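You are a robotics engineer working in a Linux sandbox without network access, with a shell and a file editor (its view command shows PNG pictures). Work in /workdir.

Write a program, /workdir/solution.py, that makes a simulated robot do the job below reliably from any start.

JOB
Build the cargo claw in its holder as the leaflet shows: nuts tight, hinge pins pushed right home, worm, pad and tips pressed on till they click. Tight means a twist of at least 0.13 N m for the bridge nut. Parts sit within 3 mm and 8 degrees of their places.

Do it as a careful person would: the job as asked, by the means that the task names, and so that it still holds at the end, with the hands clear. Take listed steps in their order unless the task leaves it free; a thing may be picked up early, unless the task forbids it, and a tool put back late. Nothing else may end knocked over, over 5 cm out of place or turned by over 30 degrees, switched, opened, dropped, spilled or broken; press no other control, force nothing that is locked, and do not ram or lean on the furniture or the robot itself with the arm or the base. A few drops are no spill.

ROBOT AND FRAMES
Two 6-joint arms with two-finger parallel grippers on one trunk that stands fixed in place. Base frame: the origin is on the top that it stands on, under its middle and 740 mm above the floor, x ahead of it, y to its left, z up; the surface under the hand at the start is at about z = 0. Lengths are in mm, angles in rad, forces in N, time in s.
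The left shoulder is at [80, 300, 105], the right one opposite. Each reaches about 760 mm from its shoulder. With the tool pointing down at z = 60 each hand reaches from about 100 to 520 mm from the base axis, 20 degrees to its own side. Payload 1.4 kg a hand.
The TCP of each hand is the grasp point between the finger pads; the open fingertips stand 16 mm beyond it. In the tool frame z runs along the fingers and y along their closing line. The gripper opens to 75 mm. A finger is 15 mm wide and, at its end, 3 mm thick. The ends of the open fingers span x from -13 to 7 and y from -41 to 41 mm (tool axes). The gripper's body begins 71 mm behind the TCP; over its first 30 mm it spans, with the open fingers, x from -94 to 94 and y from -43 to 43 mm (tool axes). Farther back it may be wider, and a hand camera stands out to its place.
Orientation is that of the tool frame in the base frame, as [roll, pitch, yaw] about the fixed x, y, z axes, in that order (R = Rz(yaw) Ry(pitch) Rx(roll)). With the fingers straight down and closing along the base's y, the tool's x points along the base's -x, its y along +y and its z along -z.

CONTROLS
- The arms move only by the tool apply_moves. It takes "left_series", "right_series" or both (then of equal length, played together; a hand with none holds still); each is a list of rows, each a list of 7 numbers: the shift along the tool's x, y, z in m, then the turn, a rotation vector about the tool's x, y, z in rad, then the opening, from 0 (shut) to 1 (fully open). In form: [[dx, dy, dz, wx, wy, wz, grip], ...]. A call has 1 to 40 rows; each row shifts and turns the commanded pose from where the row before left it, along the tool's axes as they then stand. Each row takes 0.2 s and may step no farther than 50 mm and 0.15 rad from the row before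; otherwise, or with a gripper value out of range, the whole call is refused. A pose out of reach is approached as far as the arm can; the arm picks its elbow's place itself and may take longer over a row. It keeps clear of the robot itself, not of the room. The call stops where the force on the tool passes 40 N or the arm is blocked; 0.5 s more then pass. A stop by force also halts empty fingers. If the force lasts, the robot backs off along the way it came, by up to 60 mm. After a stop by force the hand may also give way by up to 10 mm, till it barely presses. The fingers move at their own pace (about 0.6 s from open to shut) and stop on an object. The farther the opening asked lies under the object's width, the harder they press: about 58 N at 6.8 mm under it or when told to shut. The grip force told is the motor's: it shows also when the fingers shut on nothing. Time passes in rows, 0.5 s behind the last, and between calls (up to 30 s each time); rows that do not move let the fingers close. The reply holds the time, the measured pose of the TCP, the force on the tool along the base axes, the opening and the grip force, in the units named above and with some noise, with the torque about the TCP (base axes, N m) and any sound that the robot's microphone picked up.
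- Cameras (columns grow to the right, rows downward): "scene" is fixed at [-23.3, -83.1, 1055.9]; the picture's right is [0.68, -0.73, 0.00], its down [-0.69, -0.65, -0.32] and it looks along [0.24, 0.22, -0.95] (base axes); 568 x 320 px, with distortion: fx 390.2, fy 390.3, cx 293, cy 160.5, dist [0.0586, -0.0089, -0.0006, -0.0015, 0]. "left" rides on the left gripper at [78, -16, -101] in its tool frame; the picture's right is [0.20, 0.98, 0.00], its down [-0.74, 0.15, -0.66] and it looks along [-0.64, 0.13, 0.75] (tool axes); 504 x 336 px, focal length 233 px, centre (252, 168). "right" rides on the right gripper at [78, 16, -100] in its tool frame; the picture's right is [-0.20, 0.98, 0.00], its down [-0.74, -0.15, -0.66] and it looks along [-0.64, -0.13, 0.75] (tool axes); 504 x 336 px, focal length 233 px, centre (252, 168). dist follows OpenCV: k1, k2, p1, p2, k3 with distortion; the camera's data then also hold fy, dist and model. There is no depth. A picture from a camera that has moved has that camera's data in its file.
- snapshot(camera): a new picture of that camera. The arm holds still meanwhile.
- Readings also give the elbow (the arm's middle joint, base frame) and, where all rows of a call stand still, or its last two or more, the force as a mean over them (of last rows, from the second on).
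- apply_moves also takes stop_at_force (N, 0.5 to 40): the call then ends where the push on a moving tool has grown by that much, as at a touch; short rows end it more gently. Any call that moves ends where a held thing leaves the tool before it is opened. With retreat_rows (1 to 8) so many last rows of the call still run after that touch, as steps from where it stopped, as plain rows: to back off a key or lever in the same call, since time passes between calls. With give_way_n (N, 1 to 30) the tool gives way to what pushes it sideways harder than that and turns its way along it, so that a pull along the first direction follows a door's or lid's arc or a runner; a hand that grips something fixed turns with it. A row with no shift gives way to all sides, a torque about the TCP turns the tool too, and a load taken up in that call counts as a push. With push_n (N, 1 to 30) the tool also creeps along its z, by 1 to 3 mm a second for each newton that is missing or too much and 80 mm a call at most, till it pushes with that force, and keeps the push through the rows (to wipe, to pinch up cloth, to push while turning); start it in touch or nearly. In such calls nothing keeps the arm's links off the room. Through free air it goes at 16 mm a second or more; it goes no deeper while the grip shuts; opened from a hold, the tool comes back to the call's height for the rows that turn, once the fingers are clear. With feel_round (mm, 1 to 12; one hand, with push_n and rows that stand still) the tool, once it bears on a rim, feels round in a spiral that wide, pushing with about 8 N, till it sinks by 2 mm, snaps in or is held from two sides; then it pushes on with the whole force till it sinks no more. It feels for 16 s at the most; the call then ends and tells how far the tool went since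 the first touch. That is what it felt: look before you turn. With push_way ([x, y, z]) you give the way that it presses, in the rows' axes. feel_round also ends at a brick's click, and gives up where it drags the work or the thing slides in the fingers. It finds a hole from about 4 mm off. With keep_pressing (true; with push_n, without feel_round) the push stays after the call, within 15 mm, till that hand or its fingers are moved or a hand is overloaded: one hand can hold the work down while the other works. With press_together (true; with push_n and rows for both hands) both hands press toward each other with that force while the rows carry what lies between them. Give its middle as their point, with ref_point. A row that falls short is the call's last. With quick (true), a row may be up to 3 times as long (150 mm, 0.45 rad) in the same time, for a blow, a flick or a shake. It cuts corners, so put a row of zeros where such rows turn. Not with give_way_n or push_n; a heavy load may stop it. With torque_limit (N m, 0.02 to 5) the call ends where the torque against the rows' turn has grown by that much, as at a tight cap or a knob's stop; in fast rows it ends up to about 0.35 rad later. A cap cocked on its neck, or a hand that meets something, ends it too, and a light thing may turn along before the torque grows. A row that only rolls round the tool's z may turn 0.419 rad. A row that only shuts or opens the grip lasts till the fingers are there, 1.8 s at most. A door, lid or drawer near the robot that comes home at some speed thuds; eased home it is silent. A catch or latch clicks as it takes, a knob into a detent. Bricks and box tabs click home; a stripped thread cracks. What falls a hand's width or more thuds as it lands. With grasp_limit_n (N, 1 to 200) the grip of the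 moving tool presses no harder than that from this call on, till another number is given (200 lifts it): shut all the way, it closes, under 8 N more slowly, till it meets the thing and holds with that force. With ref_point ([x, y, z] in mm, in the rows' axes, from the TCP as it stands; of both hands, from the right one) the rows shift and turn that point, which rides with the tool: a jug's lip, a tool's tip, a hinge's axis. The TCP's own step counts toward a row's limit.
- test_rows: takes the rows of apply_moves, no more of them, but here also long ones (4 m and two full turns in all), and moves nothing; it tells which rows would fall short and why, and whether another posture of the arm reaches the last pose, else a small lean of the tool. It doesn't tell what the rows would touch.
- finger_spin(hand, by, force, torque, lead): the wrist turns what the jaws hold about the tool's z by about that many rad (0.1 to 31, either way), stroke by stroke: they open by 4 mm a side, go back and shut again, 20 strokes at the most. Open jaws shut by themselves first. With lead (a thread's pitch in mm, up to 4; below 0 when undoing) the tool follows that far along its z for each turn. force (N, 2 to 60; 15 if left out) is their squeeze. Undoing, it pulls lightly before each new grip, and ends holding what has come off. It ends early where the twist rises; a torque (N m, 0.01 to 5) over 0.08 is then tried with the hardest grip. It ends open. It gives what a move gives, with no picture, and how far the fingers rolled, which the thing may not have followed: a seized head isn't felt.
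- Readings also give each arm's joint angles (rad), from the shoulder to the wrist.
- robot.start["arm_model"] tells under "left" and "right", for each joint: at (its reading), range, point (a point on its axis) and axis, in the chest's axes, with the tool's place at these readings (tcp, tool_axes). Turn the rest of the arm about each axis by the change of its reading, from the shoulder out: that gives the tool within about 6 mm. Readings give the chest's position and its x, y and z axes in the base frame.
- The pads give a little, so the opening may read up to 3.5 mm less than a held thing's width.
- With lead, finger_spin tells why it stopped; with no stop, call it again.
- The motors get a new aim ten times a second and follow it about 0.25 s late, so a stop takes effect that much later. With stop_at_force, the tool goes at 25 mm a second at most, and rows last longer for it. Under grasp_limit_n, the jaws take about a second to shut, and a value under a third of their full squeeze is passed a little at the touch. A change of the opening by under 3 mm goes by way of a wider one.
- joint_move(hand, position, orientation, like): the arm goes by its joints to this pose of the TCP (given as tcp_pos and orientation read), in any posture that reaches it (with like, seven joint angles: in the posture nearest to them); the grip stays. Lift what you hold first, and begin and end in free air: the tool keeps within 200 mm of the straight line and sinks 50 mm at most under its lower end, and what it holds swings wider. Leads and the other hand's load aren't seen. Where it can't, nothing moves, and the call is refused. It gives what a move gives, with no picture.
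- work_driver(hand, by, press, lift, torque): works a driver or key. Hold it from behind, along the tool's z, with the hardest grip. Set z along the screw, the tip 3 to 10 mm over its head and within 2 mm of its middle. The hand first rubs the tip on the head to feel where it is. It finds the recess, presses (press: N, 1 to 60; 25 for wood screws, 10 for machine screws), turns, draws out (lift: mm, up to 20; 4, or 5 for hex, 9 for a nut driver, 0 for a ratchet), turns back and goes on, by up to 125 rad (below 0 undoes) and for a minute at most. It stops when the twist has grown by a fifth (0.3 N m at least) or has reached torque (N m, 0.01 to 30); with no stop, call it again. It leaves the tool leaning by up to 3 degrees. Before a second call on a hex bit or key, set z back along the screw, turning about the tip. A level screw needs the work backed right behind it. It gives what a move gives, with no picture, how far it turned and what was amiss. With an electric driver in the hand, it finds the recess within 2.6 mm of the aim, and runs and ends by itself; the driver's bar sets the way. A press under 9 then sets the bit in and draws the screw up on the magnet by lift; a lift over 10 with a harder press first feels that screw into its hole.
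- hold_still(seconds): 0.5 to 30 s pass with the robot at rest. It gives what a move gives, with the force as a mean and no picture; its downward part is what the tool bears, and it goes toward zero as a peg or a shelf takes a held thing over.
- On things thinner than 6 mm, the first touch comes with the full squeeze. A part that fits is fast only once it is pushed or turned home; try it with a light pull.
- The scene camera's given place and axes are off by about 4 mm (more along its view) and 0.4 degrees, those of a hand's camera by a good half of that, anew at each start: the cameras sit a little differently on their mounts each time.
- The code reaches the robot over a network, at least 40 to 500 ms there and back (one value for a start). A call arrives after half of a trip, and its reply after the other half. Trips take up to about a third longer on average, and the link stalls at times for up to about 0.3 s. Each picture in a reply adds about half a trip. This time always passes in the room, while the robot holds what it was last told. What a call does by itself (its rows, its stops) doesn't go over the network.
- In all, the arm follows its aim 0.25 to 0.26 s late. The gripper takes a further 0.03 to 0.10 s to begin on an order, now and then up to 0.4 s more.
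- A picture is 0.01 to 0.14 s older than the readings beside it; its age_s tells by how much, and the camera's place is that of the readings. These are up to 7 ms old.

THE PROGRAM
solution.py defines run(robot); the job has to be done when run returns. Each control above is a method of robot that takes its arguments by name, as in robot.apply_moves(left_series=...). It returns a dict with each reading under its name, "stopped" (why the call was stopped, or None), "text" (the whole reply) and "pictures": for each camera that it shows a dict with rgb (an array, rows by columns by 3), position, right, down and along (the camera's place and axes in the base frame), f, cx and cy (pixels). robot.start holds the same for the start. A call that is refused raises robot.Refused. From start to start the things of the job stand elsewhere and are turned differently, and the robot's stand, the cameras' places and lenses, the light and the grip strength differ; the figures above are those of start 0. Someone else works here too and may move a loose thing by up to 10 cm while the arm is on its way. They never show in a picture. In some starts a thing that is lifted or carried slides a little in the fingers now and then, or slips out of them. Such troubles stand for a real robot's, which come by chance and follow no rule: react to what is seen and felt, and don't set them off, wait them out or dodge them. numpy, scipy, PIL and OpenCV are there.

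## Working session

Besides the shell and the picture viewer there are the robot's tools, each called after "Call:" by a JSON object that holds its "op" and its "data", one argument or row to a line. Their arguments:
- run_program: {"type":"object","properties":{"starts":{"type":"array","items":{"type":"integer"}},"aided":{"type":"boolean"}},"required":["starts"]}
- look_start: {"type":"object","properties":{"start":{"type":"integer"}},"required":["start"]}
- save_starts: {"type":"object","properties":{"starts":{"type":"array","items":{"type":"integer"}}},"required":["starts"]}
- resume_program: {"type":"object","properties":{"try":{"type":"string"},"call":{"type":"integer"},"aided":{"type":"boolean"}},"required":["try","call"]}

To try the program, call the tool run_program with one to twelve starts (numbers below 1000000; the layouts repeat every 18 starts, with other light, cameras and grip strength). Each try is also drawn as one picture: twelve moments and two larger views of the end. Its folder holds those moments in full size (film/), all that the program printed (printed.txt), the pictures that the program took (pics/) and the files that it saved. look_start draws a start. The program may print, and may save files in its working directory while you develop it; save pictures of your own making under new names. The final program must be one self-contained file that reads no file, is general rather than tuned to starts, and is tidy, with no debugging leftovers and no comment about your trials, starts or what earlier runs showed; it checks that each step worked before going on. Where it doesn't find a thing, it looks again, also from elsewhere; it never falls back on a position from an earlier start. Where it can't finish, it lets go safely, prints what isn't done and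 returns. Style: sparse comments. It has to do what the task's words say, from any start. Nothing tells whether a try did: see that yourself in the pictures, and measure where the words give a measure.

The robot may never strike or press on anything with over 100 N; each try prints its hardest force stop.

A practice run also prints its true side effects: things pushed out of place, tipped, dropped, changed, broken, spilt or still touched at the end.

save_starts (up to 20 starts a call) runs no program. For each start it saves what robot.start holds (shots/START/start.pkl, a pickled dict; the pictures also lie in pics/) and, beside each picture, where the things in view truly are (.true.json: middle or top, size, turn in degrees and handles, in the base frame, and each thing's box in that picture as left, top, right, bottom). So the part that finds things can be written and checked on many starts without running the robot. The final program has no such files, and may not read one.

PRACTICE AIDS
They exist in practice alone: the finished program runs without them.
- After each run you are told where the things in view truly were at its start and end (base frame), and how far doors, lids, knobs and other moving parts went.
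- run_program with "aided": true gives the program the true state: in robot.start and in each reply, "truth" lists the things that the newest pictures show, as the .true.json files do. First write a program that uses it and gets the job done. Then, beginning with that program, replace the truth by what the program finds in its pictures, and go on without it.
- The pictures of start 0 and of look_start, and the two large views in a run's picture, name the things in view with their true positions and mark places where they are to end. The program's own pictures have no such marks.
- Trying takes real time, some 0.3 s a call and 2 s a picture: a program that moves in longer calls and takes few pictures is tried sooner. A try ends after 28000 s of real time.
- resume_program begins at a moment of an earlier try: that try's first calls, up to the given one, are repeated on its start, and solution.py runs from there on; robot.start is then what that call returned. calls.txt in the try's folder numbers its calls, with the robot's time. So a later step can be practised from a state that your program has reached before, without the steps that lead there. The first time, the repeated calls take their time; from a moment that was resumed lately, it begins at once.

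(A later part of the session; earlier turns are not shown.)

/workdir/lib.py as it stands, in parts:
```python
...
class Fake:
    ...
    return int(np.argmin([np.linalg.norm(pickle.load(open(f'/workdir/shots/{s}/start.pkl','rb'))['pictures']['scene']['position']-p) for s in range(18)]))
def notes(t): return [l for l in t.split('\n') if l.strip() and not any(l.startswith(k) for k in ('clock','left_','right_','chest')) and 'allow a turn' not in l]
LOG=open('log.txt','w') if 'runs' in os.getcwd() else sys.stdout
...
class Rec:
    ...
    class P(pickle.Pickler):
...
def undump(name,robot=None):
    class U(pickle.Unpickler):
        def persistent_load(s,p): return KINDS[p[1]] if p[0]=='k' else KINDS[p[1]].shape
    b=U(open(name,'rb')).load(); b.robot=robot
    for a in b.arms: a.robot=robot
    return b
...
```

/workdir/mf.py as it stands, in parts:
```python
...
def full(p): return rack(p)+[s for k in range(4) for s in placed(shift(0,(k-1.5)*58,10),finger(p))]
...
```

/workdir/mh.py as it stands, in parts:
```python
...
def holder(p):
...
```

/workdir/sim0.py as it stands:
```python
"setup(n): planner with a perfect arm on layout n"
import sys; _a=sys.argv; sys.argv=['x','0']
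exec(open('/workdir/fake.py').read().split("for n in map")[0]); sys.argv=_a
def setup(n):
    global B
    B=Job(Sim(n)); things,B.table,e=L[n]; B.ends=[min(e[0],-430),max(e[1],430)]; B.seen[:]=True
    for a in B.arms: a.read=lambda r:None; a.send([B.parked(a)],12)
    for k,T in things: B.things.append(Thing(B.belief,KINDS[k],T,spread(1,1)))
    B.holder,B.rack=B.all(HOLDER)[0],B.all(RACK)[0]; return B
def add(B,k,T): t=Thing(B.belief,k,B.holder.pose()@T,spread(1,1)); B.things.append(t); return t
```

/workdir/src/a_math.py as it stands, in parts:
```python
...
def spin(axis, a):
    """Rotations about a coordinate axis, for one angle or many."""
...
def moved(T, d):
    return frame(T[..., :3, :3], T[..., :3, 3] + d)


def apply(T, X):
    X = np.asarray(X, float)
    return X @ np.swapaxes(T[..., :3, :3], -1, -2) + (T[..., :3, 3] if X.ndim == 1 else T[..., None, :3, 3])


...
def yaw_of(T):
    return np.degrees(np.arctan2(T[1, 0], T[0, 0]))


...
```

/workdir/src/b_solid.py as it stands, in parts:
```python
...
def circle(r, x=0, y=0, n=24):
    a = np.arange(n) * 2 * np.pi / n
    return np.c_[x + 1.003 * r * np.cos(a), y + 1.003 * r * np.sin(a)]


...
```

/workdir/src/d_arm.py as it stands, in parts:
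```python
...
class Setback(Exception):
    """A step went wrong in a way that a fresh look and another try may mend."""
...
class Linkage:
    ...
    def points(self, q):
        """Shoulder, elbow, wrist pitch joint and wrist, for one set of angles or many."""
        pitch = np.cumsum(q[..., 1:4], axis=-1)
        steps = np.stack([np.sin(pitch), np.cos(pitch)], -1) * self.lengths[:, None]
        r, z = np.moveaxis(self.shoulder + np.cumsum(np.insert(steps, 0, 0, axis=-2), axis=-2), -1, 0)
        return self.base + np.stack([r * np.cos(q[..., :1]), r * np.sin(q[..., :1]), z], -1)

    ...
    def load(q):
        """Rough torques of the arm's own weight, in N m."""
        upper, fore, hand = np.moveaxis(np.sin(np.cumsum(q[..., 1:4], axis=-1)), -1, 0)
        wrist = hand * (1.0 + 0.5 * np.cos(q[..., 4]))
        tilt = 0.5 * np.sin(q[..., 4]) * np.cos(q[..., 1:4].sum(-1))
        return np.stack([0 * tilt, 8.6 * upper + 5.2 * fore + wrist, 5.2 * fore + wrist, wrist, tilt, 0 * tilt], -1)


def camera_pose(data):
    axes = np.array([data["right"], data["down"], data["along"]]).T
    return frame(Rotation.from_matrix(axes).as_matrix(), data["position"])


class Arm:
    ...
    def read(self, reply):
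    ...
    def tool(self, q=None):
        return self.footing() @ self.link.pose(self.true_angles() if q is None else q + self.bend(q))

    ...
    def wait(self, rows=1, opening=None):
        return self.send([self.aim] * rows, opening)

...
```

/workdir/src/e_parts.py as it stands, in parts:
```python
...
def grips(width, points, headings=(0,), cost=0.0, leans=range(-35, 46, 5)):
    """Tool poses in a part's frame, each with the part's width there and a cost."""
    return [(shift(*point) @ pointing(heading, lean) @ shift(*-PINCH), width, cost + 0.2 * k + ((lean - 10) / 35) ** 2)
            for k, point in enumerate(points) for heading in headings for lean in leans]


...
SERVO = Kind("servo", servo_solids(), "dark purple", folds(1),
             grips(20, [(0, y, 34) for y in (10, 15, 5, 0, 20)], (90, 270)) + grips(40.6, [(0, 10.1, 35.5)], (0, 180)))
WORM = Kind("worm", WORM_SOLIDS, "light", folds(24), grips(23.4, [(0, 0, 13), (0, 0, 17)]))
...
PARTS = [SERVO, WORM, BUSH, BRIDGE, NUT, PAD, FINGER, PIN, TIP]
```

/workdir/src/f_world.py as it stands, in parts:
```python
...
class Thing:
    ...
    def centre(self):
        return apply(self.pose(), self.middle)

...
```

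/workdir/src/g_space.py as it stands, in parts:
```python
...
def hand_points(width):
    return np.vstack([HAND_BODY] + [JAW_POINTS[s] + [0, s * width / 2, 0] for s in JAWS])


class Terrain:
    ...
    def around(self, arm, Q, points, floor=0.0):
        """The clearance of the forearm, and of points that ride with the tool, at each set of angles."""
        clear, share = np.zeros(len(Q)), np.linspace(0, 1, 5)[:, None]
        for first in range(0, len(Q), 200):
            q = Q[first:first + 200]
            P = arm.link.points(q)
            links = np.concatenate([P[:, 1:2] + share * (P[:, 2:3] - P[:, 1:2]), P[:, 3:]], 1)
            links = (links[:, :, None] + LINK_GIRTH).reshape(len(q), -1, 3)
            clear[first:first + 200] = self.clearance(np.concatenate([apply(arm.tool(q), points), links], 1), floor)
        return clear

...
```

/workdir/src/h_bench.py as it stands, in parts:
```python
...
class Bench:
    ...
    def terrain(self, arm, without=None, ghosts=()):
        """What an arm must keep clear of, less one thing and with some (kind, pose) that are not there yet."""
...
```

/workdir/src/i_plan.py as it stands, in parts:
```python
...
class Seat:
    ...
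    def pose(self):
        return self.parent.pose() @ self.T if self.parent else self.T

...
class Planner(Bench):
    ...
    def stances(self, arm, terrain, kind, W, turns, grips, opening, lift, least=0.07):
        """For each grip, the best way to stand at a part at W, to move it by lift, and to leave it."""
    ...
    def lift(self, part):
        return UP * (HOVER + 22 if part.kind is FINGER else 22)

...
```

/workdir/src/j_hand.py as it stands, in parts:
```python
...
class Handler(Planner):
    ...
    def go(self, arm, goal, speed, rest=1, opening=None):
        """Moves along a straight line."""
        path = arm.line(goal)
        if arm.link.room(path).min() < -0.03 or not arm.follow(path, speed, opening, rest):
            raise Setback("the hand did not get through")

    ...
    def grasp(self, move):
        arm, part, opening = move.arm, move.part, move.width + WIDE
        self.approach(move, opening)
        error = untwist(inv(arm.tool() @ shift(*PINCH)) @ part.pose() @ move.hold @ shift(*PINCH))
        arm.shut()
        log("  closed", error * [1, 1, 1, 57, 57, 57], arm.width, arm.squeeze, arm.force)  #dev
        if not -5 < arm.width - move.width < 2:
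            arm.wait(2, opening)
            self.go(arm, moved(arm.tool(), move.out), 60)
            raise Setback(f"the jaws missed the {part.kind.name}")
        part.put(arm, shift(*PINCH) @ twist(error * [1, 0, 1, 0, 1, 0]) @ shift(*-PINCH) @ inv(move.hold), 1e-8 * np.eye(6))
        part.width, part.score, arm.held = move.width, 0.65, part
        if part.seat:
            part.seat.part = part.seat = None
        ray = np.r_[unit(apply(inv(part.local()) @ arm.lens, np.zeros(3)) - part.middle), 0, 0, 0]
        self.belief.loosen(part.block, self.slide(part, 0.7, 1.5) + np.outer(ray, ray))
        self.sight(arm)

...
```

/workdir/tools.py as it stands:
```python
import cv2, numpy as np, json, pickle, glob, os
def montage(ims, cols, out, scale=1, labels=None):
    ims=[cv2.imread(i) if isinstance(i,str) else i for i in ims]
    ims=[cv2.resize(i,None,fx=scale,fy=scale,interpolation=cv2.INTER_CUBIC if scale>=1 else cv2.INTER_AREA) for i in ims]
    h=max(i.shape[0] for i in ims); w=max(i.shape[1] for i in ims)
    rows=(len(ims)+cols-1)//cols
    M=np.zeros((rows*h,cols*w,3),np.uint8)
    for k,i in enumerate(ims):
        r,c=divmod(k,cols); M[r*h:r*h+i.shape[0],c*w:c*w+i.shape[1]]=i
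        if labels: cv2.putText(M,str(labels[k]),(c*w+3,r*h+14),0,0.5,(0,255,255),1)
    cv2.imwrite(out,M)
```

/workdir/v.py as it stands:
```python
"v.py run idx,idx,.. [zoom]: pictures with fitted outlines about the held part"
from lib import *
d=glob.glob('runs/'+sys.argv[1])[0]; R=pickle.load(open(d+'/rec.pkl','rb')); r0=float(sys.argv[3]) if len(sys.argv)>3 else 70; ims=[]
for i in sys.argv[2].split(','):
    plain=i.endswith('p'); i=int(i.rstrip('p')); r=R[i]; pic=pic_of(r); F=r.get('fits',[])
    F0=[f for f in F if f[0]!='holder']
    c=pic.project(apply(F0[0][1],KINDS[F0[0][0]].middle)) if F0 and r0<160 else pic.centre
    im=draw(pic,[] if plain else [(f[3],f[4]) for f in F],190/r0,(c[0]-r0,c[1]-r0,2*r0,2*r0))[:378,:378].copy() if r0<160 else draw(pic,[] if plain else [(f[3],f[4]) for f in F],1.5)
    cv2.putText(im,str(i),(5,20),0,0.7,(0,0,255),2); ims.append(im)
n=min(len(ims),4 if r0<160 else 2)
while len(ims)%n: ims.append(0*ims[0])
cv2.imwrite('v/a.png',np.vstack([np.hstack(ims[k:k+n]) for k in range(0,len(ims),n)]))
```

Call:
{"op": "run_program", "data": {
  "starts": [13,0,5,1],
  "aided": true
}}

```text
start 13: the program ran to its end; ended at 152 s after 100 calls; force stops 0; side effects: none; picture: runs/014_start13/film.png
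truly, at the start (base frame, mm): claw servo middle [201.0, 70.0, 22.0], turned -67.0 degrees; bronze bush middle [232.0, -80.0, 5.0], turned 39.0 degrees; bearing bridge middle [578.0, -188.0, 9.0], turned -73.0 degrees; toothed finger middle [393.0, 413.0, 61.0], turned -17.0 degrees; hinge pin middle [238.0, 329.0, 6.0], turned -69.0 degrees; toothed finger middle [376.0, 358.0, 61.0], turned -17.0 degrees; hinge pin middle [342.0, 165.0, 6.0], turned -89.0 degrees; toothed finger middle [360.0, 302.0, 61.0], turned -17.0 degrees; hinge pin middle [177.0, 218.0, 6.0], turned -114.0 degrees; toothed finger middle [343.0, 246.0, 61.0], turned -17.0 degrees; hinge pin middle [148.0, 133.0, 6.0], turned -68.0 degrees; worm gear middle [425.0, -110.0, 16.0], turned 105.0 degrees; bridge nut middle [374.0, -226.0, 7.0], turned 172.0 degrees; bridge nut middle [249.0, -264.0, 7.0], turned -144.0 degrees; palm pad middle [327.0, -219.0, 8.0], turned -85.0 degrees; rubber tip middle [489.0, -83.0, 10.0], turned -27.0 degrees
truly, at the end (base frame, mm): claw servo middle [203.0, 63.0, 22.0], turned -67.0 degrees; bronze bush middle [232.0, -80.0, 5.0], turned 39.0 degrees; bearing bridge middle [578.0, -188.0, 9.0], turned -73.0 degrees; toothed finger middle [393.0, 413.0, 61.0], turned -17.0 degrees; hinge pin middle [238.0, 329.0, 6.0], turned -69.0 degrees; toothed finger middle [376.0, 358.0, 61.0], turned -17.0 degrees; hinge pin middle [342.0, 165.0, 6.0], turned -89.0 degrees; toothed finger middle [360.0, 302.0, 61.0], turned -17.0 degrees; hinge pin middle [177.0, 218.0, 6.0], turned -114.0 degrees; toothed finger middle [343.0, 246.0, 61.0], turned -17.0 degrees; hinge pin middle [148.0, 133.0, 6.0], turned -68.0 degrees; worm gear middle [425.0, -110.0,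 16.0], turned 105.0 degrees; bridge nut middle [374.0, -226.0, 7.0], turned 172.0 degrees; bridge nut middle [249.0, -264.0, 7.0], turned -144.0 degrees; palm pad middle [327.0, -219.0, 8.0], turned -85.0 degrees; rubber tip middle [489.0, -83.0, 10.0], turned -27.0 degrees

start 0: the program ran to its end; ended at 198 s after 119 calls; force stops 0; side effects: none; picture: runs/014_start0/film.png
truly, at the start (base frame, mm): claw servo middle [158.0, 52.0, 22.0], turned -138.0 degrees; bronze bush middle [269.0, 33.0, 5.0], turned -163.0 degrees; bearing bridge middle [124.0, -173.0, 9.0], turned 23.0 degrees; toothed finger middle [389.0, 438.0, 61.0], turned -13.0 degrees; hinge pin middle [220.0, 476.0, 6.0], turned -69.0 degrees; toothed finger middle [376.0, 381.0, 61.0], turned -13.0 degrees; toothed finger middle [362.0, 325.0, 61.0], turned -13.0 degrees; hinge pin middle [229.0, 324.0, 6.0], turned -104.0 degrees; toothed finger middle [349.0, 268.0, 61.0], turned -13.0 degrees; hinge pin middle [140.0, 211.0, 6.0], turned -85.0 degrees; worm gear middle [206.0, -102.0, 16.0], turned 67.0 degrees; bridge nut middle [265.0, -74.0, 7.0], turned 100.0 degrees; bridge nut middle [323.0, -150.0, 7.0], turned -178.0 degrees; palm pad middle [247.0, -314.0, 8.0], turned -115.0 degrees; rubber tip middle [284.0, -24.0, 10.0], turned 68.0 degrees; rubber tip middle [324.0, -55.0, 10.0], turned 103.0 degrees
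truly, at the end (base frame, mm): claw servo middle [156.0, 45.0, 22.0], turned -137.0 degrees; bearing bridge middle [124.0, -173.0, 9.0], turned 23.0 degrees; toothed finger middle [389.0, 438.0, 61.0], turned -13.0 degrees; hinge pin middle [220.0, 476.0, 6.0], turned -69.0 degrees; toothed finger middle [376.0, 381.0, 61.0], turned -13.0 degrees; toothed finger middle [362.0, 325.0, 61.0], turned -13.0 degrees; hinge pin middle [229.0, 324.0, 6.0], turned -104.0 degrees; toothed finger middle [349.0, 268.0, 61.0], turned -13.0 degrees; hinge pin middle [140.0, 211.0, 6.0], turned -85.0 degrees; worm gear middle [206.0, -102.0, 16.0], turned 67.0 degrees; bridge nut middle [265.0, -74.0, 7.0], turned 100.0 degrees; bridge nut middle [323.0, -150.0, 7.0], turned -178.0 degrees; palm pad middle [247.0, -314.0, 8.0], turned -115.0 degrees; rubber tip middle [284.0, -24.0, 10.0], turned 68.0 degrees; rubber tip middle [324.0, -55.0, 10.0], turned 103.0 degrees; rubber tip middle [407.0, -156.0, 10.0], turned -36.0 degrees

start 5: the program ran to its end; ended at 960 s after 381 calls; force stops 0; side effects: none; picture: runs/014_start5/film.png
truly, at the start (base frame, mm): claw servo middle [321.0, -145.0, 22.0], turned -53.0 degrees; bronze bush middle [241.0, -288.0, 5.0], turned -114.0 degrees; bearing bridge middle [143.0, -86.0, 9.0], turned 89.0 degrees; toothed finger middle [372.0, 369.0, 61.0], turned 3.0 degrees; hinge pin middle [171.0, 250.0, 6.0], turned -76.0 degrees; toothed finger middle [374.0, 311.0, 61.0], turned 3.0 degrees; hinge pin middle [267.0, 279.0, 6.0], turned -82.0 degrees; toothed finger middle [377.0, 253.0, 61.0], turned 3.0 degrees; hinge pin middle [163.0, 81.0, 6.0], turned -86.0 degrees; toothed finger middle [380.0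, 195.0, 61.0], turned 3.0 degrees; hinge pin middle [255.0, 92.0, 6.0], turned -54.0 degrees; bridge nut middle [473.0, -216.0, 7.0], turned -2.0 degrees; bridge nut middle [337.0, -286.0, 7.0], turned 4.0 degrees; palm pad middle [328.0, -450.0, 8.0], turned 91.0 degrees; rubber tip middle [408.0, -141.0, 10.0], turned 85.0 degrees; rubber tip middle [304.0, -216.0, 10.0], turned 156.0 degrees
truly, at the end (base frame, mm): claw servo middle [156.0, -615.0, 25.0], turned 153.0 degrees; bronze bush middle [241.0, -288.0, 5.0], turned -114.0 degrees; bearing bridge middle [143.0, -86.0, 9.0], turned 89.0 degrees; toothed finger middle [372.0, 369.0, 61.0], turned 3.0 degrees; hinge pin middle [171.0, 250.0, 6.0], turned -76.0 degrees; toothed finger middle [374.0, 311.0, 61.0], turned 3.0 degrees; hinge pin middle [267.0, 279.0, 6.0], turned -82.0 degrees; toothed finger middle [377.0, 253.0, 61.0], turned 3.0 degrees; hinge pin middle [163.0, 81.0, 6.0], turned -86.0 degrees; toothed finger middle [380.0, 195.0, 61.0], turned 3.0 degrees; hinge pin middle [255.0, 92.0, 6.0], turned -54.0 degrees; worm gear middle [262.0, -360.0, 16.0], turned 102.0 degrees; bridge nut middle [473.0, -216.0, 7.0], turned -2.0 degrees; bridge nut middle [337.0, -286.0, 7.0], turned 4.0 degrees; palm pad middle [328.0, -450.0, 8.0], turned 91.0 degrees; rubber tip middle [408.0, -141.0, 10.0], turned 85.0 degrees

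start 1: the program ran to its end; ended at 168 s after 122 calls; force stops 0; side effects: none; picture: runs/014_start1/film.png
truly, at the start (base frame, mm): claw servo middle [103.0, -516.0, 22.0], turned 142.0 degrees; bronze bush middle [173.0, -606.0, 5.0], turned -163.0 degrees; bearing bridge middle [298.0, -531.0, 9.0], turned -170.0 degrees; toothed finger middle [413.0, -63.0, 61.0], turned -24.0 degrees; hinge pin middle [146.0, -108.0, 6.0], turned -80.0 degrees; toothed finger middle [389.0, -115.0, 61.0], turned -24.0 degrees; hinge pin middle [220.0, -102.0, 6.0], turned -67.0 degrees; toothed finger middle [366.0, -168.0, 61.0], turned -24.0 degrees; hinge pin middle [152.0, -178.0, 6.0], turned -110.0 degrees; toothed finger middle [342.0, -221.0, 61.0], turned -24.0 degrees; hinge pin middle [216.0, -179.0, 6.0], turned -98.0 degrees; worm gear middle [384.0, -634.0, 16.0], turned -25.0 degrees; bridge nut middle [207.0, -559.0, 7.0], turned -142.0 degrees; bridge nut middle [236.0, -632.0, 7.0], turned 121.0 degrees; palm pad middle [340.0, -729.0, 8.0], turned 49.0 degrees; rubber tip middle [396.0, -566.0, 10.0], turned 16.0 degrees
truly, at the end (base frame, mm): claw servo middle [108.0, -526.0, 22.0], turned 137.0 degrees; bronze bush middle [173.0, -606.0, 5.0], turned -163.0 degrees; bearing bridge middle [298.0, -531.0, 9.0], turned -170.0 degrees; toothed finger middle [413.0, -63.0, 61.0], turned -24.0 degrees; hinge pin middle [146.0, -108.0, 6.0], turned -80.0 degrees; toothed finger middle [389.0, -115.0, 61.0], turned -24.0 degrees; toothed finger middle [366.0, -168.0, 61.0], turned -24.0 degrees; hinge pin middle [152.0, -178.0, 6.0], turned -110.0 degrees; toothed finger middle [342.0, -221.0, 61.0], turned -24.0 degrees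; hinge pin middle [216.0, -179.0, 6.0], turned -98.0 degrees; worm gear middle [384.0, -634.0, 16.0], turned -25.0 degrees; bridge nut middle [207.0, -559.0, 7.0], turned -142.0 degrees; bridge nut middle [236.0, -632.0, 7.0], turned 121.0 degrees; palm pad middle [340.0, -729.0, 8.0], turned 49.0 degrees; rubber tip middle [430.0, -466.0, 10.0], turned -169.0 degrees; rubber tip middle [396.0, -566.0, 10.0], turned 16.0 degrees
```

```bash
cd /workdir; for s in 13 0; do echo == $s; grep -v -E "^search|nudge" runs/014_start$s/log.txt | sed -n '/SURVEY/,$p' | cut -c1-170 | head -30; done;  echo == 5; W=150 ./lg 014_start5 SURVEY 50 nudge
```

```text
== 13
SURVEY 96.5 ['left', 'right'] [-475.0, 795.0] {} holder@[326  32]/-0 tip@[ 519 -238]/51 tip@[ 318 -109]/50 tip@[ 437 -175]/3 pin e4 y-2 rack@[370 330]/163
MOVE 96 servo right 4.2 [200.  69.  22.] -> [326.  32.  27.] lean 20 [ 0.  10.1 35.5] [ 0.    0.   24.99]
  travel right [20.0, 10.0]
    NOTE right ['taken']
    #20 servo:0.73/2.6 
    NOTE right ['taken']
    #21 servo:0.77/4.1 
    NOTE right ['taken']
    #22 servo:0.66/14.5! 
SETBACK the servo was lost from sight
MOVE 113 servo right 4.3 [201.  69.  22.] -> [326.  32.  27.] lean 20 [ 0.  10.1 35.5] [ 0.    0.   24.99]
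  travel right [10.0]
    NOTE right ['taken']
    #23 servo:0.72/16.0! 
SETBACK the servo is not where it was
MOVE 116 servo right 4.2 [202.  66.  22.] -> [325.  32.  27.] lean 20 [ 0.  10.1 35.5] [ 0.    0.   24.99]
  travel right [10.0]
    NOTE right ['taken']
    #24 servo:0.73/2.1 
    NOTE right ['taken']
    #25 servo:0.77/3.5 
    NOTE right ['taken']
    #26 servo:0.75/5.5 
    NOTE right ['taken']
    #27 servo:0.73/9.7! 
SETBACK the servo was lost from sight
MOVE 132 servo right 4.2 [203.  66.  22.] -> [326.  32.  27.] lean 20 [ 0.  10.1 35.5] [ 0.    0.   24.99]
  travel right [10.0]
    NOTE right ['taken']
    #28 servo:0.73/7.6! 
== 0
SURVEY 141.5 ['right', 'left'] [-485.0, 605.0] {} rack@[369 348]/166 finger e6 y1 finger e5 y1 finger e6 y1 finger e5 y0 holder@[324 127]/-0 bridge e6 y-0 worm e7 y0 bush
MOVE 142 servo left 3.9 [155.  46.  22.] -> [324. 127.  27.] lean 20 [ 0.  10.1 35.5] [ 0.    0.   24.99]
  travel left [10.0]
    NOTE left ['taken']
    #34 servo:0.81/1.7 
    NOTE left ['taken']
    #35 servo:0.81/2.6 
    NOTE left ['taken']
    #36 servo:0.33/6.9! 
SETBACK the servo was lost from sight
MOVE 162 servo left 3.9 [155.  46.  22.] -> [324. 127.  27.] lean 20 [ 0.  10.1 35.5] [ 0.    0.   24.99]
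  travel left [10.0]
    NOTE left ['taken']
    #37 servo:0.81/13.2! 
SETBACK the servo is not where it was
MOVE 165 servo left 7.0 [155.  42.  22.] -> [324. 127.  27.] lean 15 [ 0.  10.1 35.5] [ 0.    0.   24.69]
  travel left [10.0]
    NOTE left ['taken']
    #38 servo:0.81/0.7 
    NOTE left ['taken']
    #39 servo:0.78/7.6! 
SETBACK the servo was lost from sight
MOVE 179 servo left 7.0 [155.  42.  22.] -> [324. 127.  27.] lean 15 [ 0.  10.1 35.5] [ 0.    0.   24.69]
  travel left [10.0]
    NOTE left ['taken']
    #40 servo:0.81/6.8! 
SETBACK the servo is not where it was
MOVE 183 servo left 7.0 [154.  42.  22.] -> [324. 127.  27.] lean 20 [ 0.  10.1 35.5] [ 0.    0.   24.99]
  travel left [10.0]
    NOTE left ['taken']
== 5
SURVEY 96.8 right left -635.0 545.0 {} holder@ 327 -17 /0 rack@ 378 284 /3 tip@ 470 -369 /47 tip@ 553 -354 /53
MOVE 97 servo right 4.1 322. -145. 22. -> 327. -17. 27. lean 25 0. 10.1 35.5 0. 0. 25.2 
 NOTE right taken 
 NOTE right taken 
 NOTE right taken 
 closed 0.1 0.0 -0.1 0.2 -0.2 -0.0 53.6 52.3 0.1 0.6 0.8 
SETBACK the jaws missed the servo
MOVE 115 servo right 7.1 322. -144. 22. -> 326. -17. 27. lean 15 0. 10.1 35.5 0. 0. 24.6 
 NOTE right taken 
SETBACK the servo is not where it was
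 NOTE right taken 
 NOTE right taken 
 NOTE right heard: thud stopped in row 30 right hand : the held thing left the tool; the commanded pose is now the measured one 
SETBACK the arm was stopped on its way
 NOTE right taken 
 NOTE right taken 
 NOTE right taken 
 NOTE right taken 
 NOTE right taken 
 NOTE right taken 
 NOTE right taken 
 NOTE right the right forearm leant on something up to 20 N stops so far: 1 stopped in row 11 right hand : the arm was blocked; the commanded pose is 
 NOTE right stops so far: 1 
SETBACK the arm was stopped on its way
 NOTE right the right forearm leant on something up to 17 N stops so far: 1 
 NOTE right taken 
 NOTE right stops so far: 1 
 NOTE right taken 
 NOTE right stops so far: 1 
 NOTE right taken 
 NOTE right stops so far: 1 
 NOTE right stops so far: 1 
 NOTE right taken 
 NOTE right stops so far: 1 
 NOTE right stops so far: 1 
 NOTE right taken 
 NOTE right stops so far: 1 
 NOTE right taken 
 NOTE right stops so far: 1 
 NOTE right stops so far: 1 
 NOTE right taken 
 NOTE right stops so far: 1 
 NOTE right taken 
 NOTE right stops so far: 1 
 NOTE right stops so far: 1 
 NOTE right taken 
 NOTE right stops so far: 1 
 NOTE right stops so far: 1 
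 NOTE right taken 
 NOTE right stops so far: 1 
```

```bash
cd /workdir; sed -i "s/and 'allow a turn' not in l\]/and 'allow a turn' not in l and l!='taken' and not l.startswith('stops so far')]/" lib.py; python v.py 014_start13 20p,21p,21,22p,24p,25p,26p,26 75
```

```text
(no output)
```

View /workdir/v/a.png

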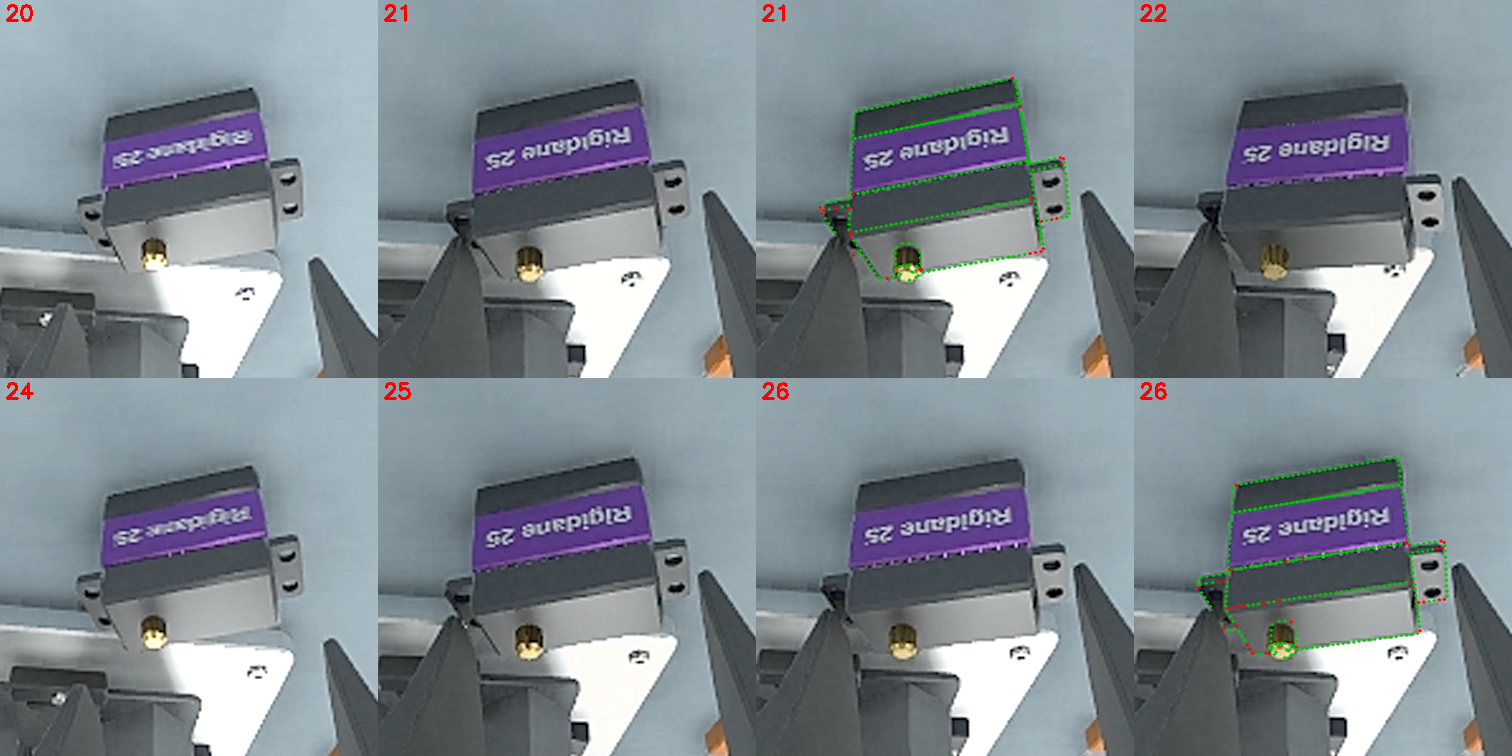

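```bash
cd /workdir; grep -n -B6 -A3 "leant" runs/014_start5/log.txt | cut -c1-200 | head -40; grep -n "blocked\|leant" runs/014_start5/calls.txt | head; tail -12 runs/014_start5/log.txt | cut -c1-200; cat runs/014_start5/printed.txt | tail -5
```

```text
83-    NOTE right ['taken']
84-search [  55. -465.    0.] True 0.149 20
85-  travel right [20.0, 20.0]
86-    NOTE right ['taken']
87-search [ 565. -475.    0.] True 0.134 20
88-  travel right [20.0, 20.0]
89:    NOTE right ['the right forearm leant on something, up to 20 N', 'stops so far: 1', 'stopped in row 11 (right hand): the arm was blocked; the commanded pose is now the measured one']
90-    NOTE right ['stops so far: 1']
91-SETBACK the arm was stopped on its way
92-  travel right [20.0]
93:    NOTE right ['the right forearm leant on something, up to 17 N', 'stops so far: 1']
94-    NOTE right ['taken']
95-  travel right [20.0]
96-    NOTE right ['stops so far: 1']
--
647-  travel right [20.0, 20.0]
648-    NOTE right ['stops so far: 1']
649-    NOTE right ['stops so far: 1']
650-    NOTE right ['taken']
651-search [ 145. -535.    0.] True 0.157 20
652-  travel right [20.0, 20.0]
653:    NOTE right ['the right forearm leant on something, up to 33 N', 'stops so far: 2', 'stopped in row 5 (right hand): the arm was blocked; the commanded pose is now the measured one']
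654-    NOTE right ['stops so far: 2']
655-SETBACK the arm was stopped on its way
656-src/h_bench.py", line 142, in search
    view = any(self.look_at(spot, distance) for distance in (310, 400, 230))
  File "/workdir/src/h_bench.py", line 142, in <genexpr>
    view = any(self.look_at(spot, distance) for distance in (310, 400, 230))
               ~~~~~~~~~~~~^^^^^^^^^^^^^^^^
  File "/workdir/src/h_bench.py", line 124, in look_at
    self.travel(arm, q, None if arm.held else AJAR)
    ~~~~~~~~~~~^^^^^^^^^^^^^^^^^^^^^^^^^^^^^^^^^^^^
  File "/workdir/src/h_bench.py", line 76, in travel
    raise Setback("the arm was stopped on its way")
lib.Setback: the arm was stopped on its way
 [['stops so far: 1'], ['stops so far: 2']]
END 960.0 150 88.942638407
```

View /workdir/runs/014_start5/film.png

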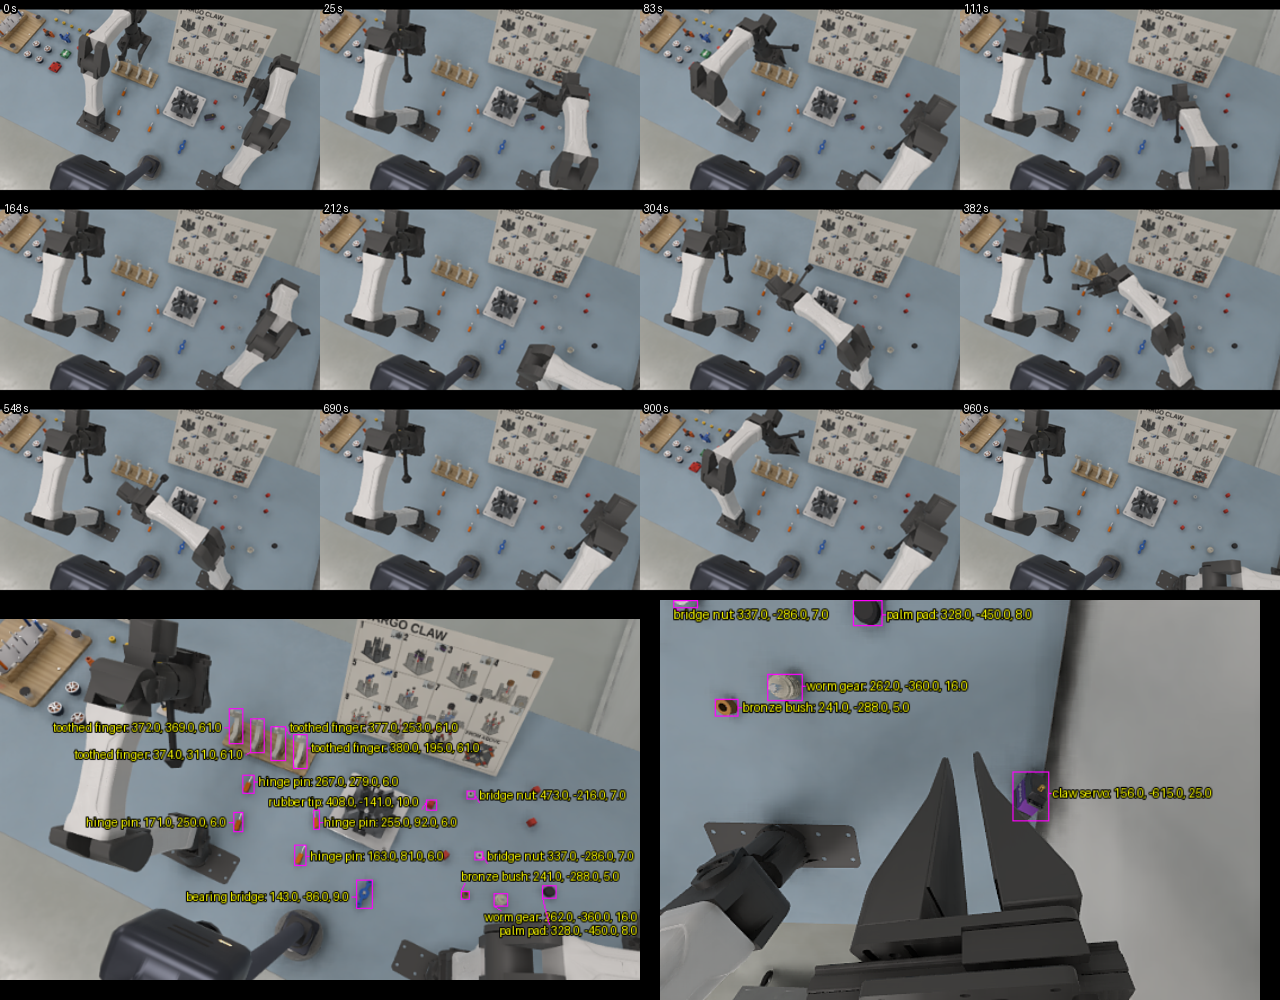

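```bash
cd /workdir; cat > q.py <<'EOF'
from lib import *
b=undump('runs/014_start5/end.pkl'); a=b.arms[1]; print(b.ends, a.q, a.link.points(a.q), a.tool()[:3,3]); print(apply(a.tool(),hand_points(12)).min(0))
im=np.dstack([b.table*255,b.seen*255,b.wood*255]).astype(np.uint8)[::-1,::-1]; cv2.imwrite('v/b.png',cv2.resize(im,None,fx=4,fy=4,interpolation=0))
L=pickle.load(open('layouts.pkl','rb')); print([(n,L[n][2]) for n in range(18)])
for n in range(18): print(n,[int(f([T[1,3] for k,T in L[n][0]])) for f in (min,max)],[int(f([T[0,3] for k,T in L[n][0]])) for f in (min,max)],end=' | ')
EOF
python q.py; grep -n "" runs/014_start5/calls.txt | tail -3 | cut -c1-200; cat /tmp/fall | grep -E "=====|SETB|clock|Error" | tr '\n' ' '
```

```text
[-635.0, 945.0] [-1.28 -0.02  1.4   1.65 -0.25  1.63] [[  65.97 -319.05  105.  ]
 [  64.21 -313.21  368.97]
 [ 135.5  -550.07  418.21]
 [ 138.03 -558.48  344.75]] [ 233.68 -542.03  191.99]
[ 105.11 -605.92  175.51]
[(0, [np.float64(-485.0), np.float64(835.0)]), (1, [-982, 333]), (2, [-783, 532]), (3, [-632, 683]), (4, [-532, 783]), (5, [-633, 682]), (6, [-783, 532]), (7, [-688, 627]), (8, [np.float64(-485.0), np.float64(825.0)]), (9, [-630, 685]), (10, [-794, 521]), (11, [-682, 633]), (12, [-676, 639]), (13, [np.float64(-585.0), np.float64(835.0)]), (14, [-673, 642]), (15, [-684, 631]), (16, [-692, 623]), (17, [-679, 636])]
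0 [-318, 480] [121, 407] | 1 [-747, -62] [95, 413] | 2 [-573, 227] [110, 494] | 3 [-450, 346] [86, 404] | 4 [-253, 428] [155, 462] | 5 [-450, 368] [143, 473] | 6 [-548, 184] [102, 466] | 7 [-453, 298] [136, 481] | 8 [-267, 434] [45, 485] | 9 [-423, 333] [133, 512] | 10 [-559, 158] [117, 462] | 11 [-507, 271] [111, 547] | 12 [-450, 281] [114, 382] | 13 [-266, 415] [146, 579] | 14 [-451, 296] [166, 589] | 15 [-449, 291] [145, 471] | 16 [-492, 247] [131, 461] | 17 [-444, 298] [120, 508] | 379:379 956.9 s snapshot
380:380 959.0 s apply_moves
381:381 960.0 s joint_move
===== 1 SETBACK there is no free way SETBACK there is no free way clock 1041.200000000002 cpu 60.29496645927429 ===== 2 clock 954.8000000000025 cpu 49.04888677597046 ===== 3 clock 972.0000000000014 cpu 53.421809673309326 ===== 4 SETBACK the bridge cannot be reached SETBACK the bridge cannot be reached SETBACK the bridge cannot be reached SETBACK the bridge cannot be reached SETBACK the bridge cannot be reached SETBACK the bridge cannot be reached clock 122.39999999999998 cpu 25.0120792388916 ===== 6 clock 996.3000000000029 cpu 51.17825746536255 ===== 7 SETBACK the tip cannot be reached SETBACK the tip cannot be reached SETBACK the tip cannot be reached SETBACK the tip cannot be reached SETBACK the tip cannot be reached SETBACK the tip cannot be reached clock 861.5000000000008 cpu 77.59011888504028 ===== 8 SETBACK the bridge cannot be reached SETBACK the bridge cannot be reached SETBACK the bridge cannot be reached SETBACK the bridge cannot be reached SETBACK the bridge cannot be reached SETBACK the bridge cannot be reached clock 133.50000000000003 cpu 26.883918523788452 ===== 9 clock 1171.5000000000048 cpu 53.620810985565186 ===== 10 SETBACK the tip cannot be reached SETBACK the tip cannot be reached SETBACK the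 tip cannot be reached SETBACK the tip cannot be reached SETBACK the tip cannot be reached SETBACK the tip cannot be reached clock 861.2000000000037 cpu 60.595165967941284 ===== 11 clock 952.5000000000018 cpu 44.86404204368591 ===== 12 clock 1033.6000000000026 cpu 64.65314507484436 ===== 14 clock 957.600000000002 cpu 48.15578055381775 ===== 15 SETBACK the bridge has to be reached another way SETBACK the bridge has to be reached another way SETBACK the bridge has to be reached another way SETBACK the bridge has to be reached another way SETBACK the bridge has to be reached another way SETBACK the bridge has to be reached another way clock 141.19999999999996 cpu 10.038619041442871 ===== 16 SETBACK the bridge cannot be reached SETBACK the bridge cannot be reached SETBACK the bridge cannot be reached SETBACK the bridge cannot be reached SETBACK the bridge cannot be reached SETBACK the bridge cannot be reached clock 117.1 cpu 27.698723316192627 ===== 17 SETBACK the finger cannot be reached SETBACK the finger cannot be reached SETBACK the finger cannot be reached SETBACK the finger cannot be reached SETBACK the finger cannot be reached SETBACK the finger cannot be reached clock 502.99999999999994 cpu 59.046600103378296 
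```

View /workdir/v/b.png

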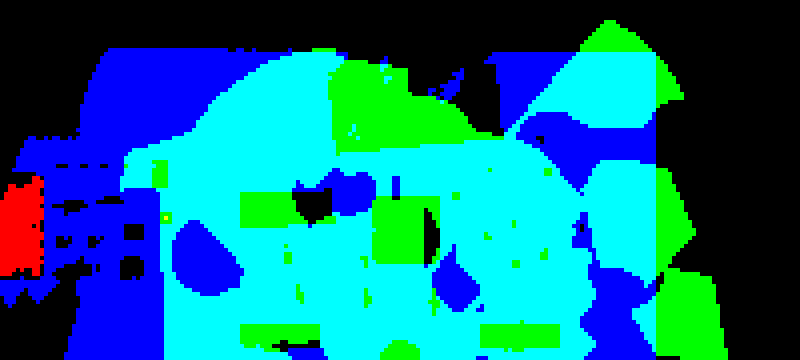

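```bash
cd /workdir; python - <<'EOF'
def sub(path, a, b, n=1):
    s=open(path).read(); assert a in s, (path,a); open(path,'w').write(s.replace(a,b) if n==0 else s.replace(a,b,n))
sub('src/e_parts.py','grips(40.6, [(0, 10.1, 35.5)], (0, 180))','grips(40.6, [(0, 10.1, 38.8)], (0, 180), 2.5)')
sub('src/g_space.py','''            links = np.concatenate([P[:, 1:2] + share * (P[:, 2:3] - P[:, 1:2]), P[:, 3:]], 1)
''','''            motor = P[:, 2:] - 52 * (spin(2, q[:, 0]) @ spin(1, q[:, 1:4].sum(1)))[:, None, :, 0]
            links = np.concatenate([P[:, 1:2] + share * (P[:, 2:3] - P[:, 1:2]), P[:, 3:], motor], 1)
''')
sub('src/j_hand.py','''            arm.wait(2, opening)
            self.go(arm, moved(arm.tool(), move.out), 60)
            raise Setback(f"the jaws missed''','''            arm.wait(3, max(opening, arm.width + WIDE))
            self.go(arm, moved(arm.tool(), move.out), 60)
            raise Setback(f"the jaws missed''')
EOF
cat > p7.py <<'EOF'
from sim0 import *
"for each layout: parts that no grip takes"
for n in map(int,sys.argv[1].split(',')):
    B=setup(n); o=[]
    for p in [t for t in B.things if t.kind in PARTS]:
        k=p.kind; best=(np.inf,0,0)
        for a in B.arms:
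            t=B.terrain(a,p)
            for w in np.unique(k.widths):
                G=k.grips[k.widths==w]; c=np.array([s.cost for s in B.stances(a,t,k,p.pose(),k.turns,G,w+WIDE,B.lift(p))])
                best=min(best,(c.min(),a.name,int(np.isfinite(c).sum())))
        if best[0]>3 or best[2]<4: o.append('%s %s y%.0f c%.1f %s n%d'%(k.name,p.centre()[:2].round().astype(int),yaw_of(p.pose()),*best))
    print(n,int(B.holder.pose()[1,3]),' | '.join(o))
EOF
pkill -f fake.py; python p7.py 0,1,2,3,4,5,6,7,8 > /tmp/a & python p7.py 9,10,11,12,13,14,15,16,17 > /tmp/b; wait; cat /tmp/a /tmp/b; grep -B3 -m1 "bridge cannot" /tmp/fall; for n in 7 10 17; do sed -n "/===== $n\$/,\$p" /tmp/fall | grep -B2 -m1 cannot | cut -c1-150; done
```

```text
MOVE 4 servo left 8.3 [452.  68.  22.] -> [326.  83.  27.] lean 20 [ 0. 15. 34.] [ 0.    0.   26.49]
MOVE 43 worm left 2.2 [245. -61.  16.] -> [326.  83.  52.] lean 15 [ 0.  0. 17.] [ 0.    0.   31.19]
MOVE 82 bush left 4.1 [ 354. -100.    5.] -> [326.  83.  73.] lean 10 [0.  0.  9.5] [ 0.   0.  16.4]
SETBACK the bridge cannot be reached
MOVE 810 pin left 2.8 [217. 168.   6.] -> [302. -31.  64.] lean 0 [-14.    0.    3.8] [ 0.   0.  17.2]
  costs [[40.0, 40.0, 40.0, 40.0], [5.2, 5.2, 5.2, 5.2], [4.2, 4.2, 4.2, 4.2], [4.2, 4.2, 4.2, 4.2]]
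SETBACK the tip cannot be reached
MOVE 799 pin right 3.7 [268. -58.   6.] -> [ 349. -221.   64.] lean 35 [-18.    0.    3.8] [ 0.    0.   19.21]
  costs [[40.0, 40.0, 40.0, 40.0], [6.1, 6.3, 7.4, 6.2], [4.0, 4.0, 4.0, 4.0], [4.0, 4.0, 4.0, 4.0]]
SETBACK the tip cannot be reached
MOVE 456 finger left 3.0 [324. 164.  50.] -> [293. -31.  52.] lean 15 [21.  0. 60.] [ 0.    0.   57.19]
  costs [[40.0, 2.9], [40.0, 40.0]]
SETBACK the finger cannot be reachedTraceback (most recent call last):
  File "/workdir/p7.py", line 11, in <module>
    best=min(best,(c.min(),a.name,int(np.isfinite(c).sum())))
TypeError: '<' not supported between instances of 'str' and 'int'
Traceback (most recent call last):
  File "/workdir/p7.py", line 11, in <module>
    best=min(best,(c.min(),a.name,int(np.isfinite(c).sum())))
TypeError: '<' not supported between instances of 'str' and 'int'
```

```bash
cd /workdir; sed -i "s/best=(np.inf,0,0)/best=(np.inf,'',0)/" p7.py; python p7.py 0,1,2,3,4,5,6,7,8 > /tmp/a & python p7.py 9,10,11,12,13,14,15,16,17 > /tmp/b; wait; cat /tmp/a /tmp/b
```

```text
0 133 bridge [ 121 -175] y113 c2.2 left n2
1 -367 
2 -168 
3 -17 nut [ 182 -250] y-162 c1.2 left n1
4 83 bridge [456 132] y58 cinf  n0
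5 -18 pin [171 250] y14 c3.1 left n6
6 -168 bridge [ 162 -288] y-6 c2.6 right n2
7 -73 pin [247 298] y9 c4.3 left n2 | tip [ 481 -173] y-34 cinf  n0
8 132 bridge [  45 -117] y109 cinf  n0 | pin [148 284] y-0 c4.7 left n2 | tip [ 485 -134] y48 c0.5 left n3
9 -15 
10 -179 tip [ 462 -226] y153 cinf  n0
11 -67 
12 -61 pin [152 246] y37 c3.3 left n19
13 32 
14 -58 
15 -69 tip [471 -66] y17 cinf  n0
16 -77 bridge [449 -57] y71 cinf  n0 | tip [ 456 -116] y-17 cinf  n0
17 -64 finger [459 299] y-6 cinf  n0
```

```bash
cd /workdir; cat mklay.py; python - <<'EOF'
import cv2,numpy as np
ims=[cv2.imread(f'/workdir/shots/{n}/pics/000_scene.png') for n in (4,7,8,10,16,17)]
cv2.imwrite('/workdir/v/b.png',np.vstack([np.hstack(ims[:3]),np.hstack(ims[3:])]))
EOF
```

```text
from lib import *
L=pickle.load(open('layouts.pkl','rb')) if os.path.exists('layouts.pkl') else {}
for d in sys.argv[1:]:
    if not os.path.exists(d+'/bench.pkl'): continue
    b=undump(d+'/bench.pkl'); n=int(d.split('start')[1])%18
    if all(len(b.all(k))==k.count for k in PARTS): L[n]=([(t.kind.name,t.pose()) for t in b.things],b.table,b.ends)
pickle.dump(L,open('layouts.pkl','wb')); print(sorted(L))
```

View /workdir/v/b.png

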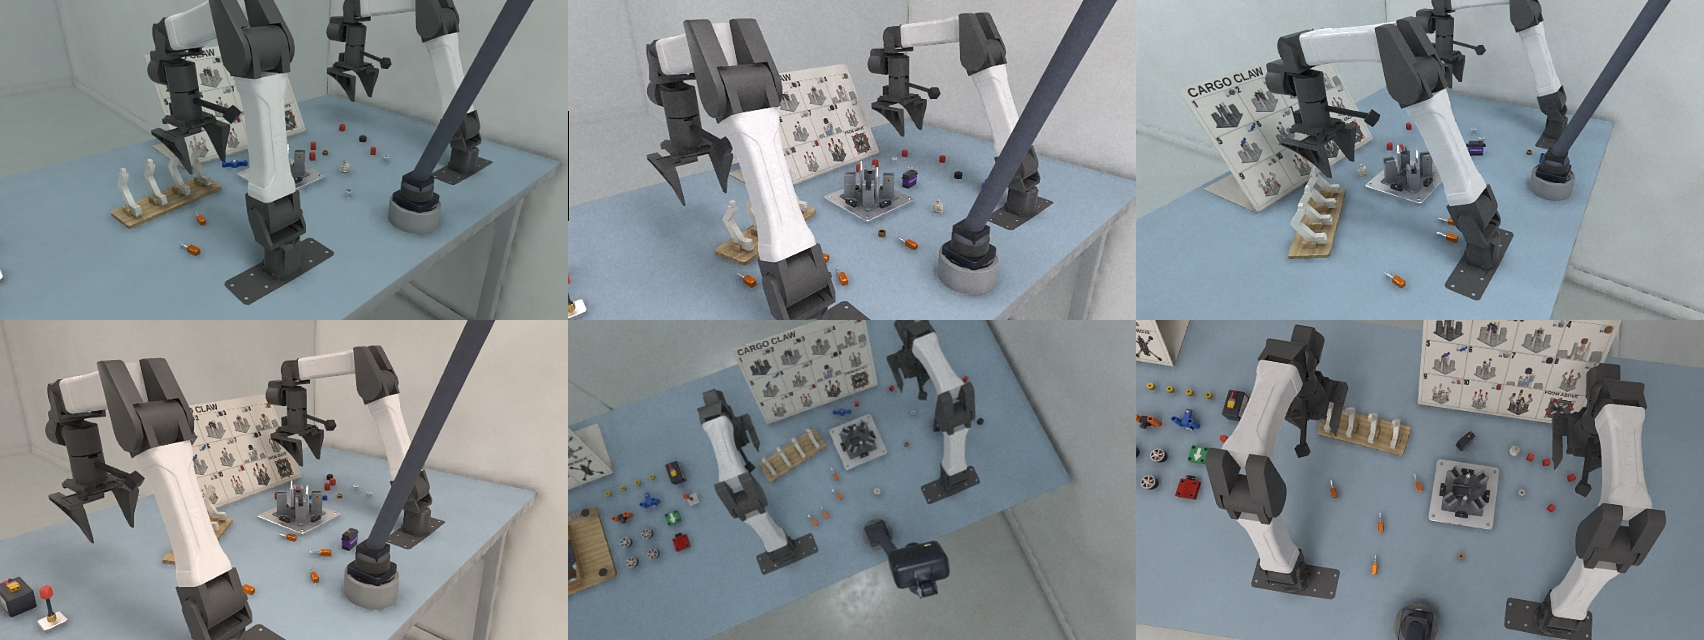

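```bash
cd /workdir; cat > q.py <<'EOF'
from lib import *
ims=[]
for n in (7,8):
    p=Fake(n).start['pictures']['scene']; C=camera_pose(p); K=np.array([[p['f'],0,p['cx']],[0,p.get('fy',p['f']),p['cy']],[0,0,1]])
    im=cv2.resize(np.array(p['rgb'],np.uint8)[:,:,::-1],None,fx=2,fy=2,interpolation=cv2.INTER_CUBIC)
    for (x,y),layers in (((0,0),((52,0),(52,35),(40,70),(40,100),(22,150),(22,300))),((60,300),((40,0),(40,60),(45,105),(45,150)))):
        for r,z in layers:
            X=apply(inv(C),np.c_[circle(r,x,y,48),np.full(48,z)]); uv=cv2.projectPoints(X,np.zeros(3),np.zeros(3),K,np.array(p['dist'],float))[0][:,0]
            cv2.polylines(im,[np.int32(uv*2)],True,(0,0,255),1)
    ims.append(im[:,330:])
cv2.imwrite('v/b.png',np.hstack(ims))
EOF
python q.py; cat mklay0.py
```

```text
from lib import *
import json
L=pickle.load(open('layouts.pkl','rb'))
HY=[133,-367,-168,-17,83,-18,-168,-73,133,-15,-179,-67,-61,31,-58,-69,-77,-64]
for n in range(18):
    if n in L: continue
    T={}
    for f in glob.glob(f'shots/{n}/pics/*.true.json'):
        for t in json.load(open(f))['things']:
            if t['name'] in SH: T[(t['name'],tuple(t['centre']))]=t
    th=[(SH[t['name']],tpose(t)) for t in T.values() if t['name']!='toothed finger']
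    F=sorted([tpose(t) for t in T.values() if t['name']=='toothed finger'],key=lambda T:T[1,3])
    if not F: print(n,'no fingers'); continue
    R=F[0]@inv(SLOTS[0]); th+=[('finger',R@s) for s in SLOTS]+[('rack',R),('holder',shift(275.5 if n==3 else 325.6,HY[n]))]
    miss={}
    for k in PARTS:
        for i in range(k.count-sum(a==k.name for a,_ in th)):
            miss[k.name]=i+1
            c=[(x,HY[n]+y) for x in (220,160,280,400,340) for y in ((120,180,240,300) if k is PIN else (-200,-260,-320,-380,-140))]
            c=max(c,key=lambda p:min(70,min(np.hypot(T[0,3]-p[0],T[1,3]-p[1])-(90 if a=='holder' else 0) for a,T in th),np.hypot(p[0]-60,abs(p[1])-300)-120))
            th.append((k.name,shift(*c)@k.rests[0]))
    print(n,len(F),R[:2,3],round(yaw_of(R)),miss)
    L[n]=(th,(CELLS[...,0]<470)|(CELLS[...,1]<HY[n]-120)&(CELLS[...,0]<700),[HY[n]-615,HY[n]+700])
pickle.dump(L,open('layouts.pkl','wb'))
```

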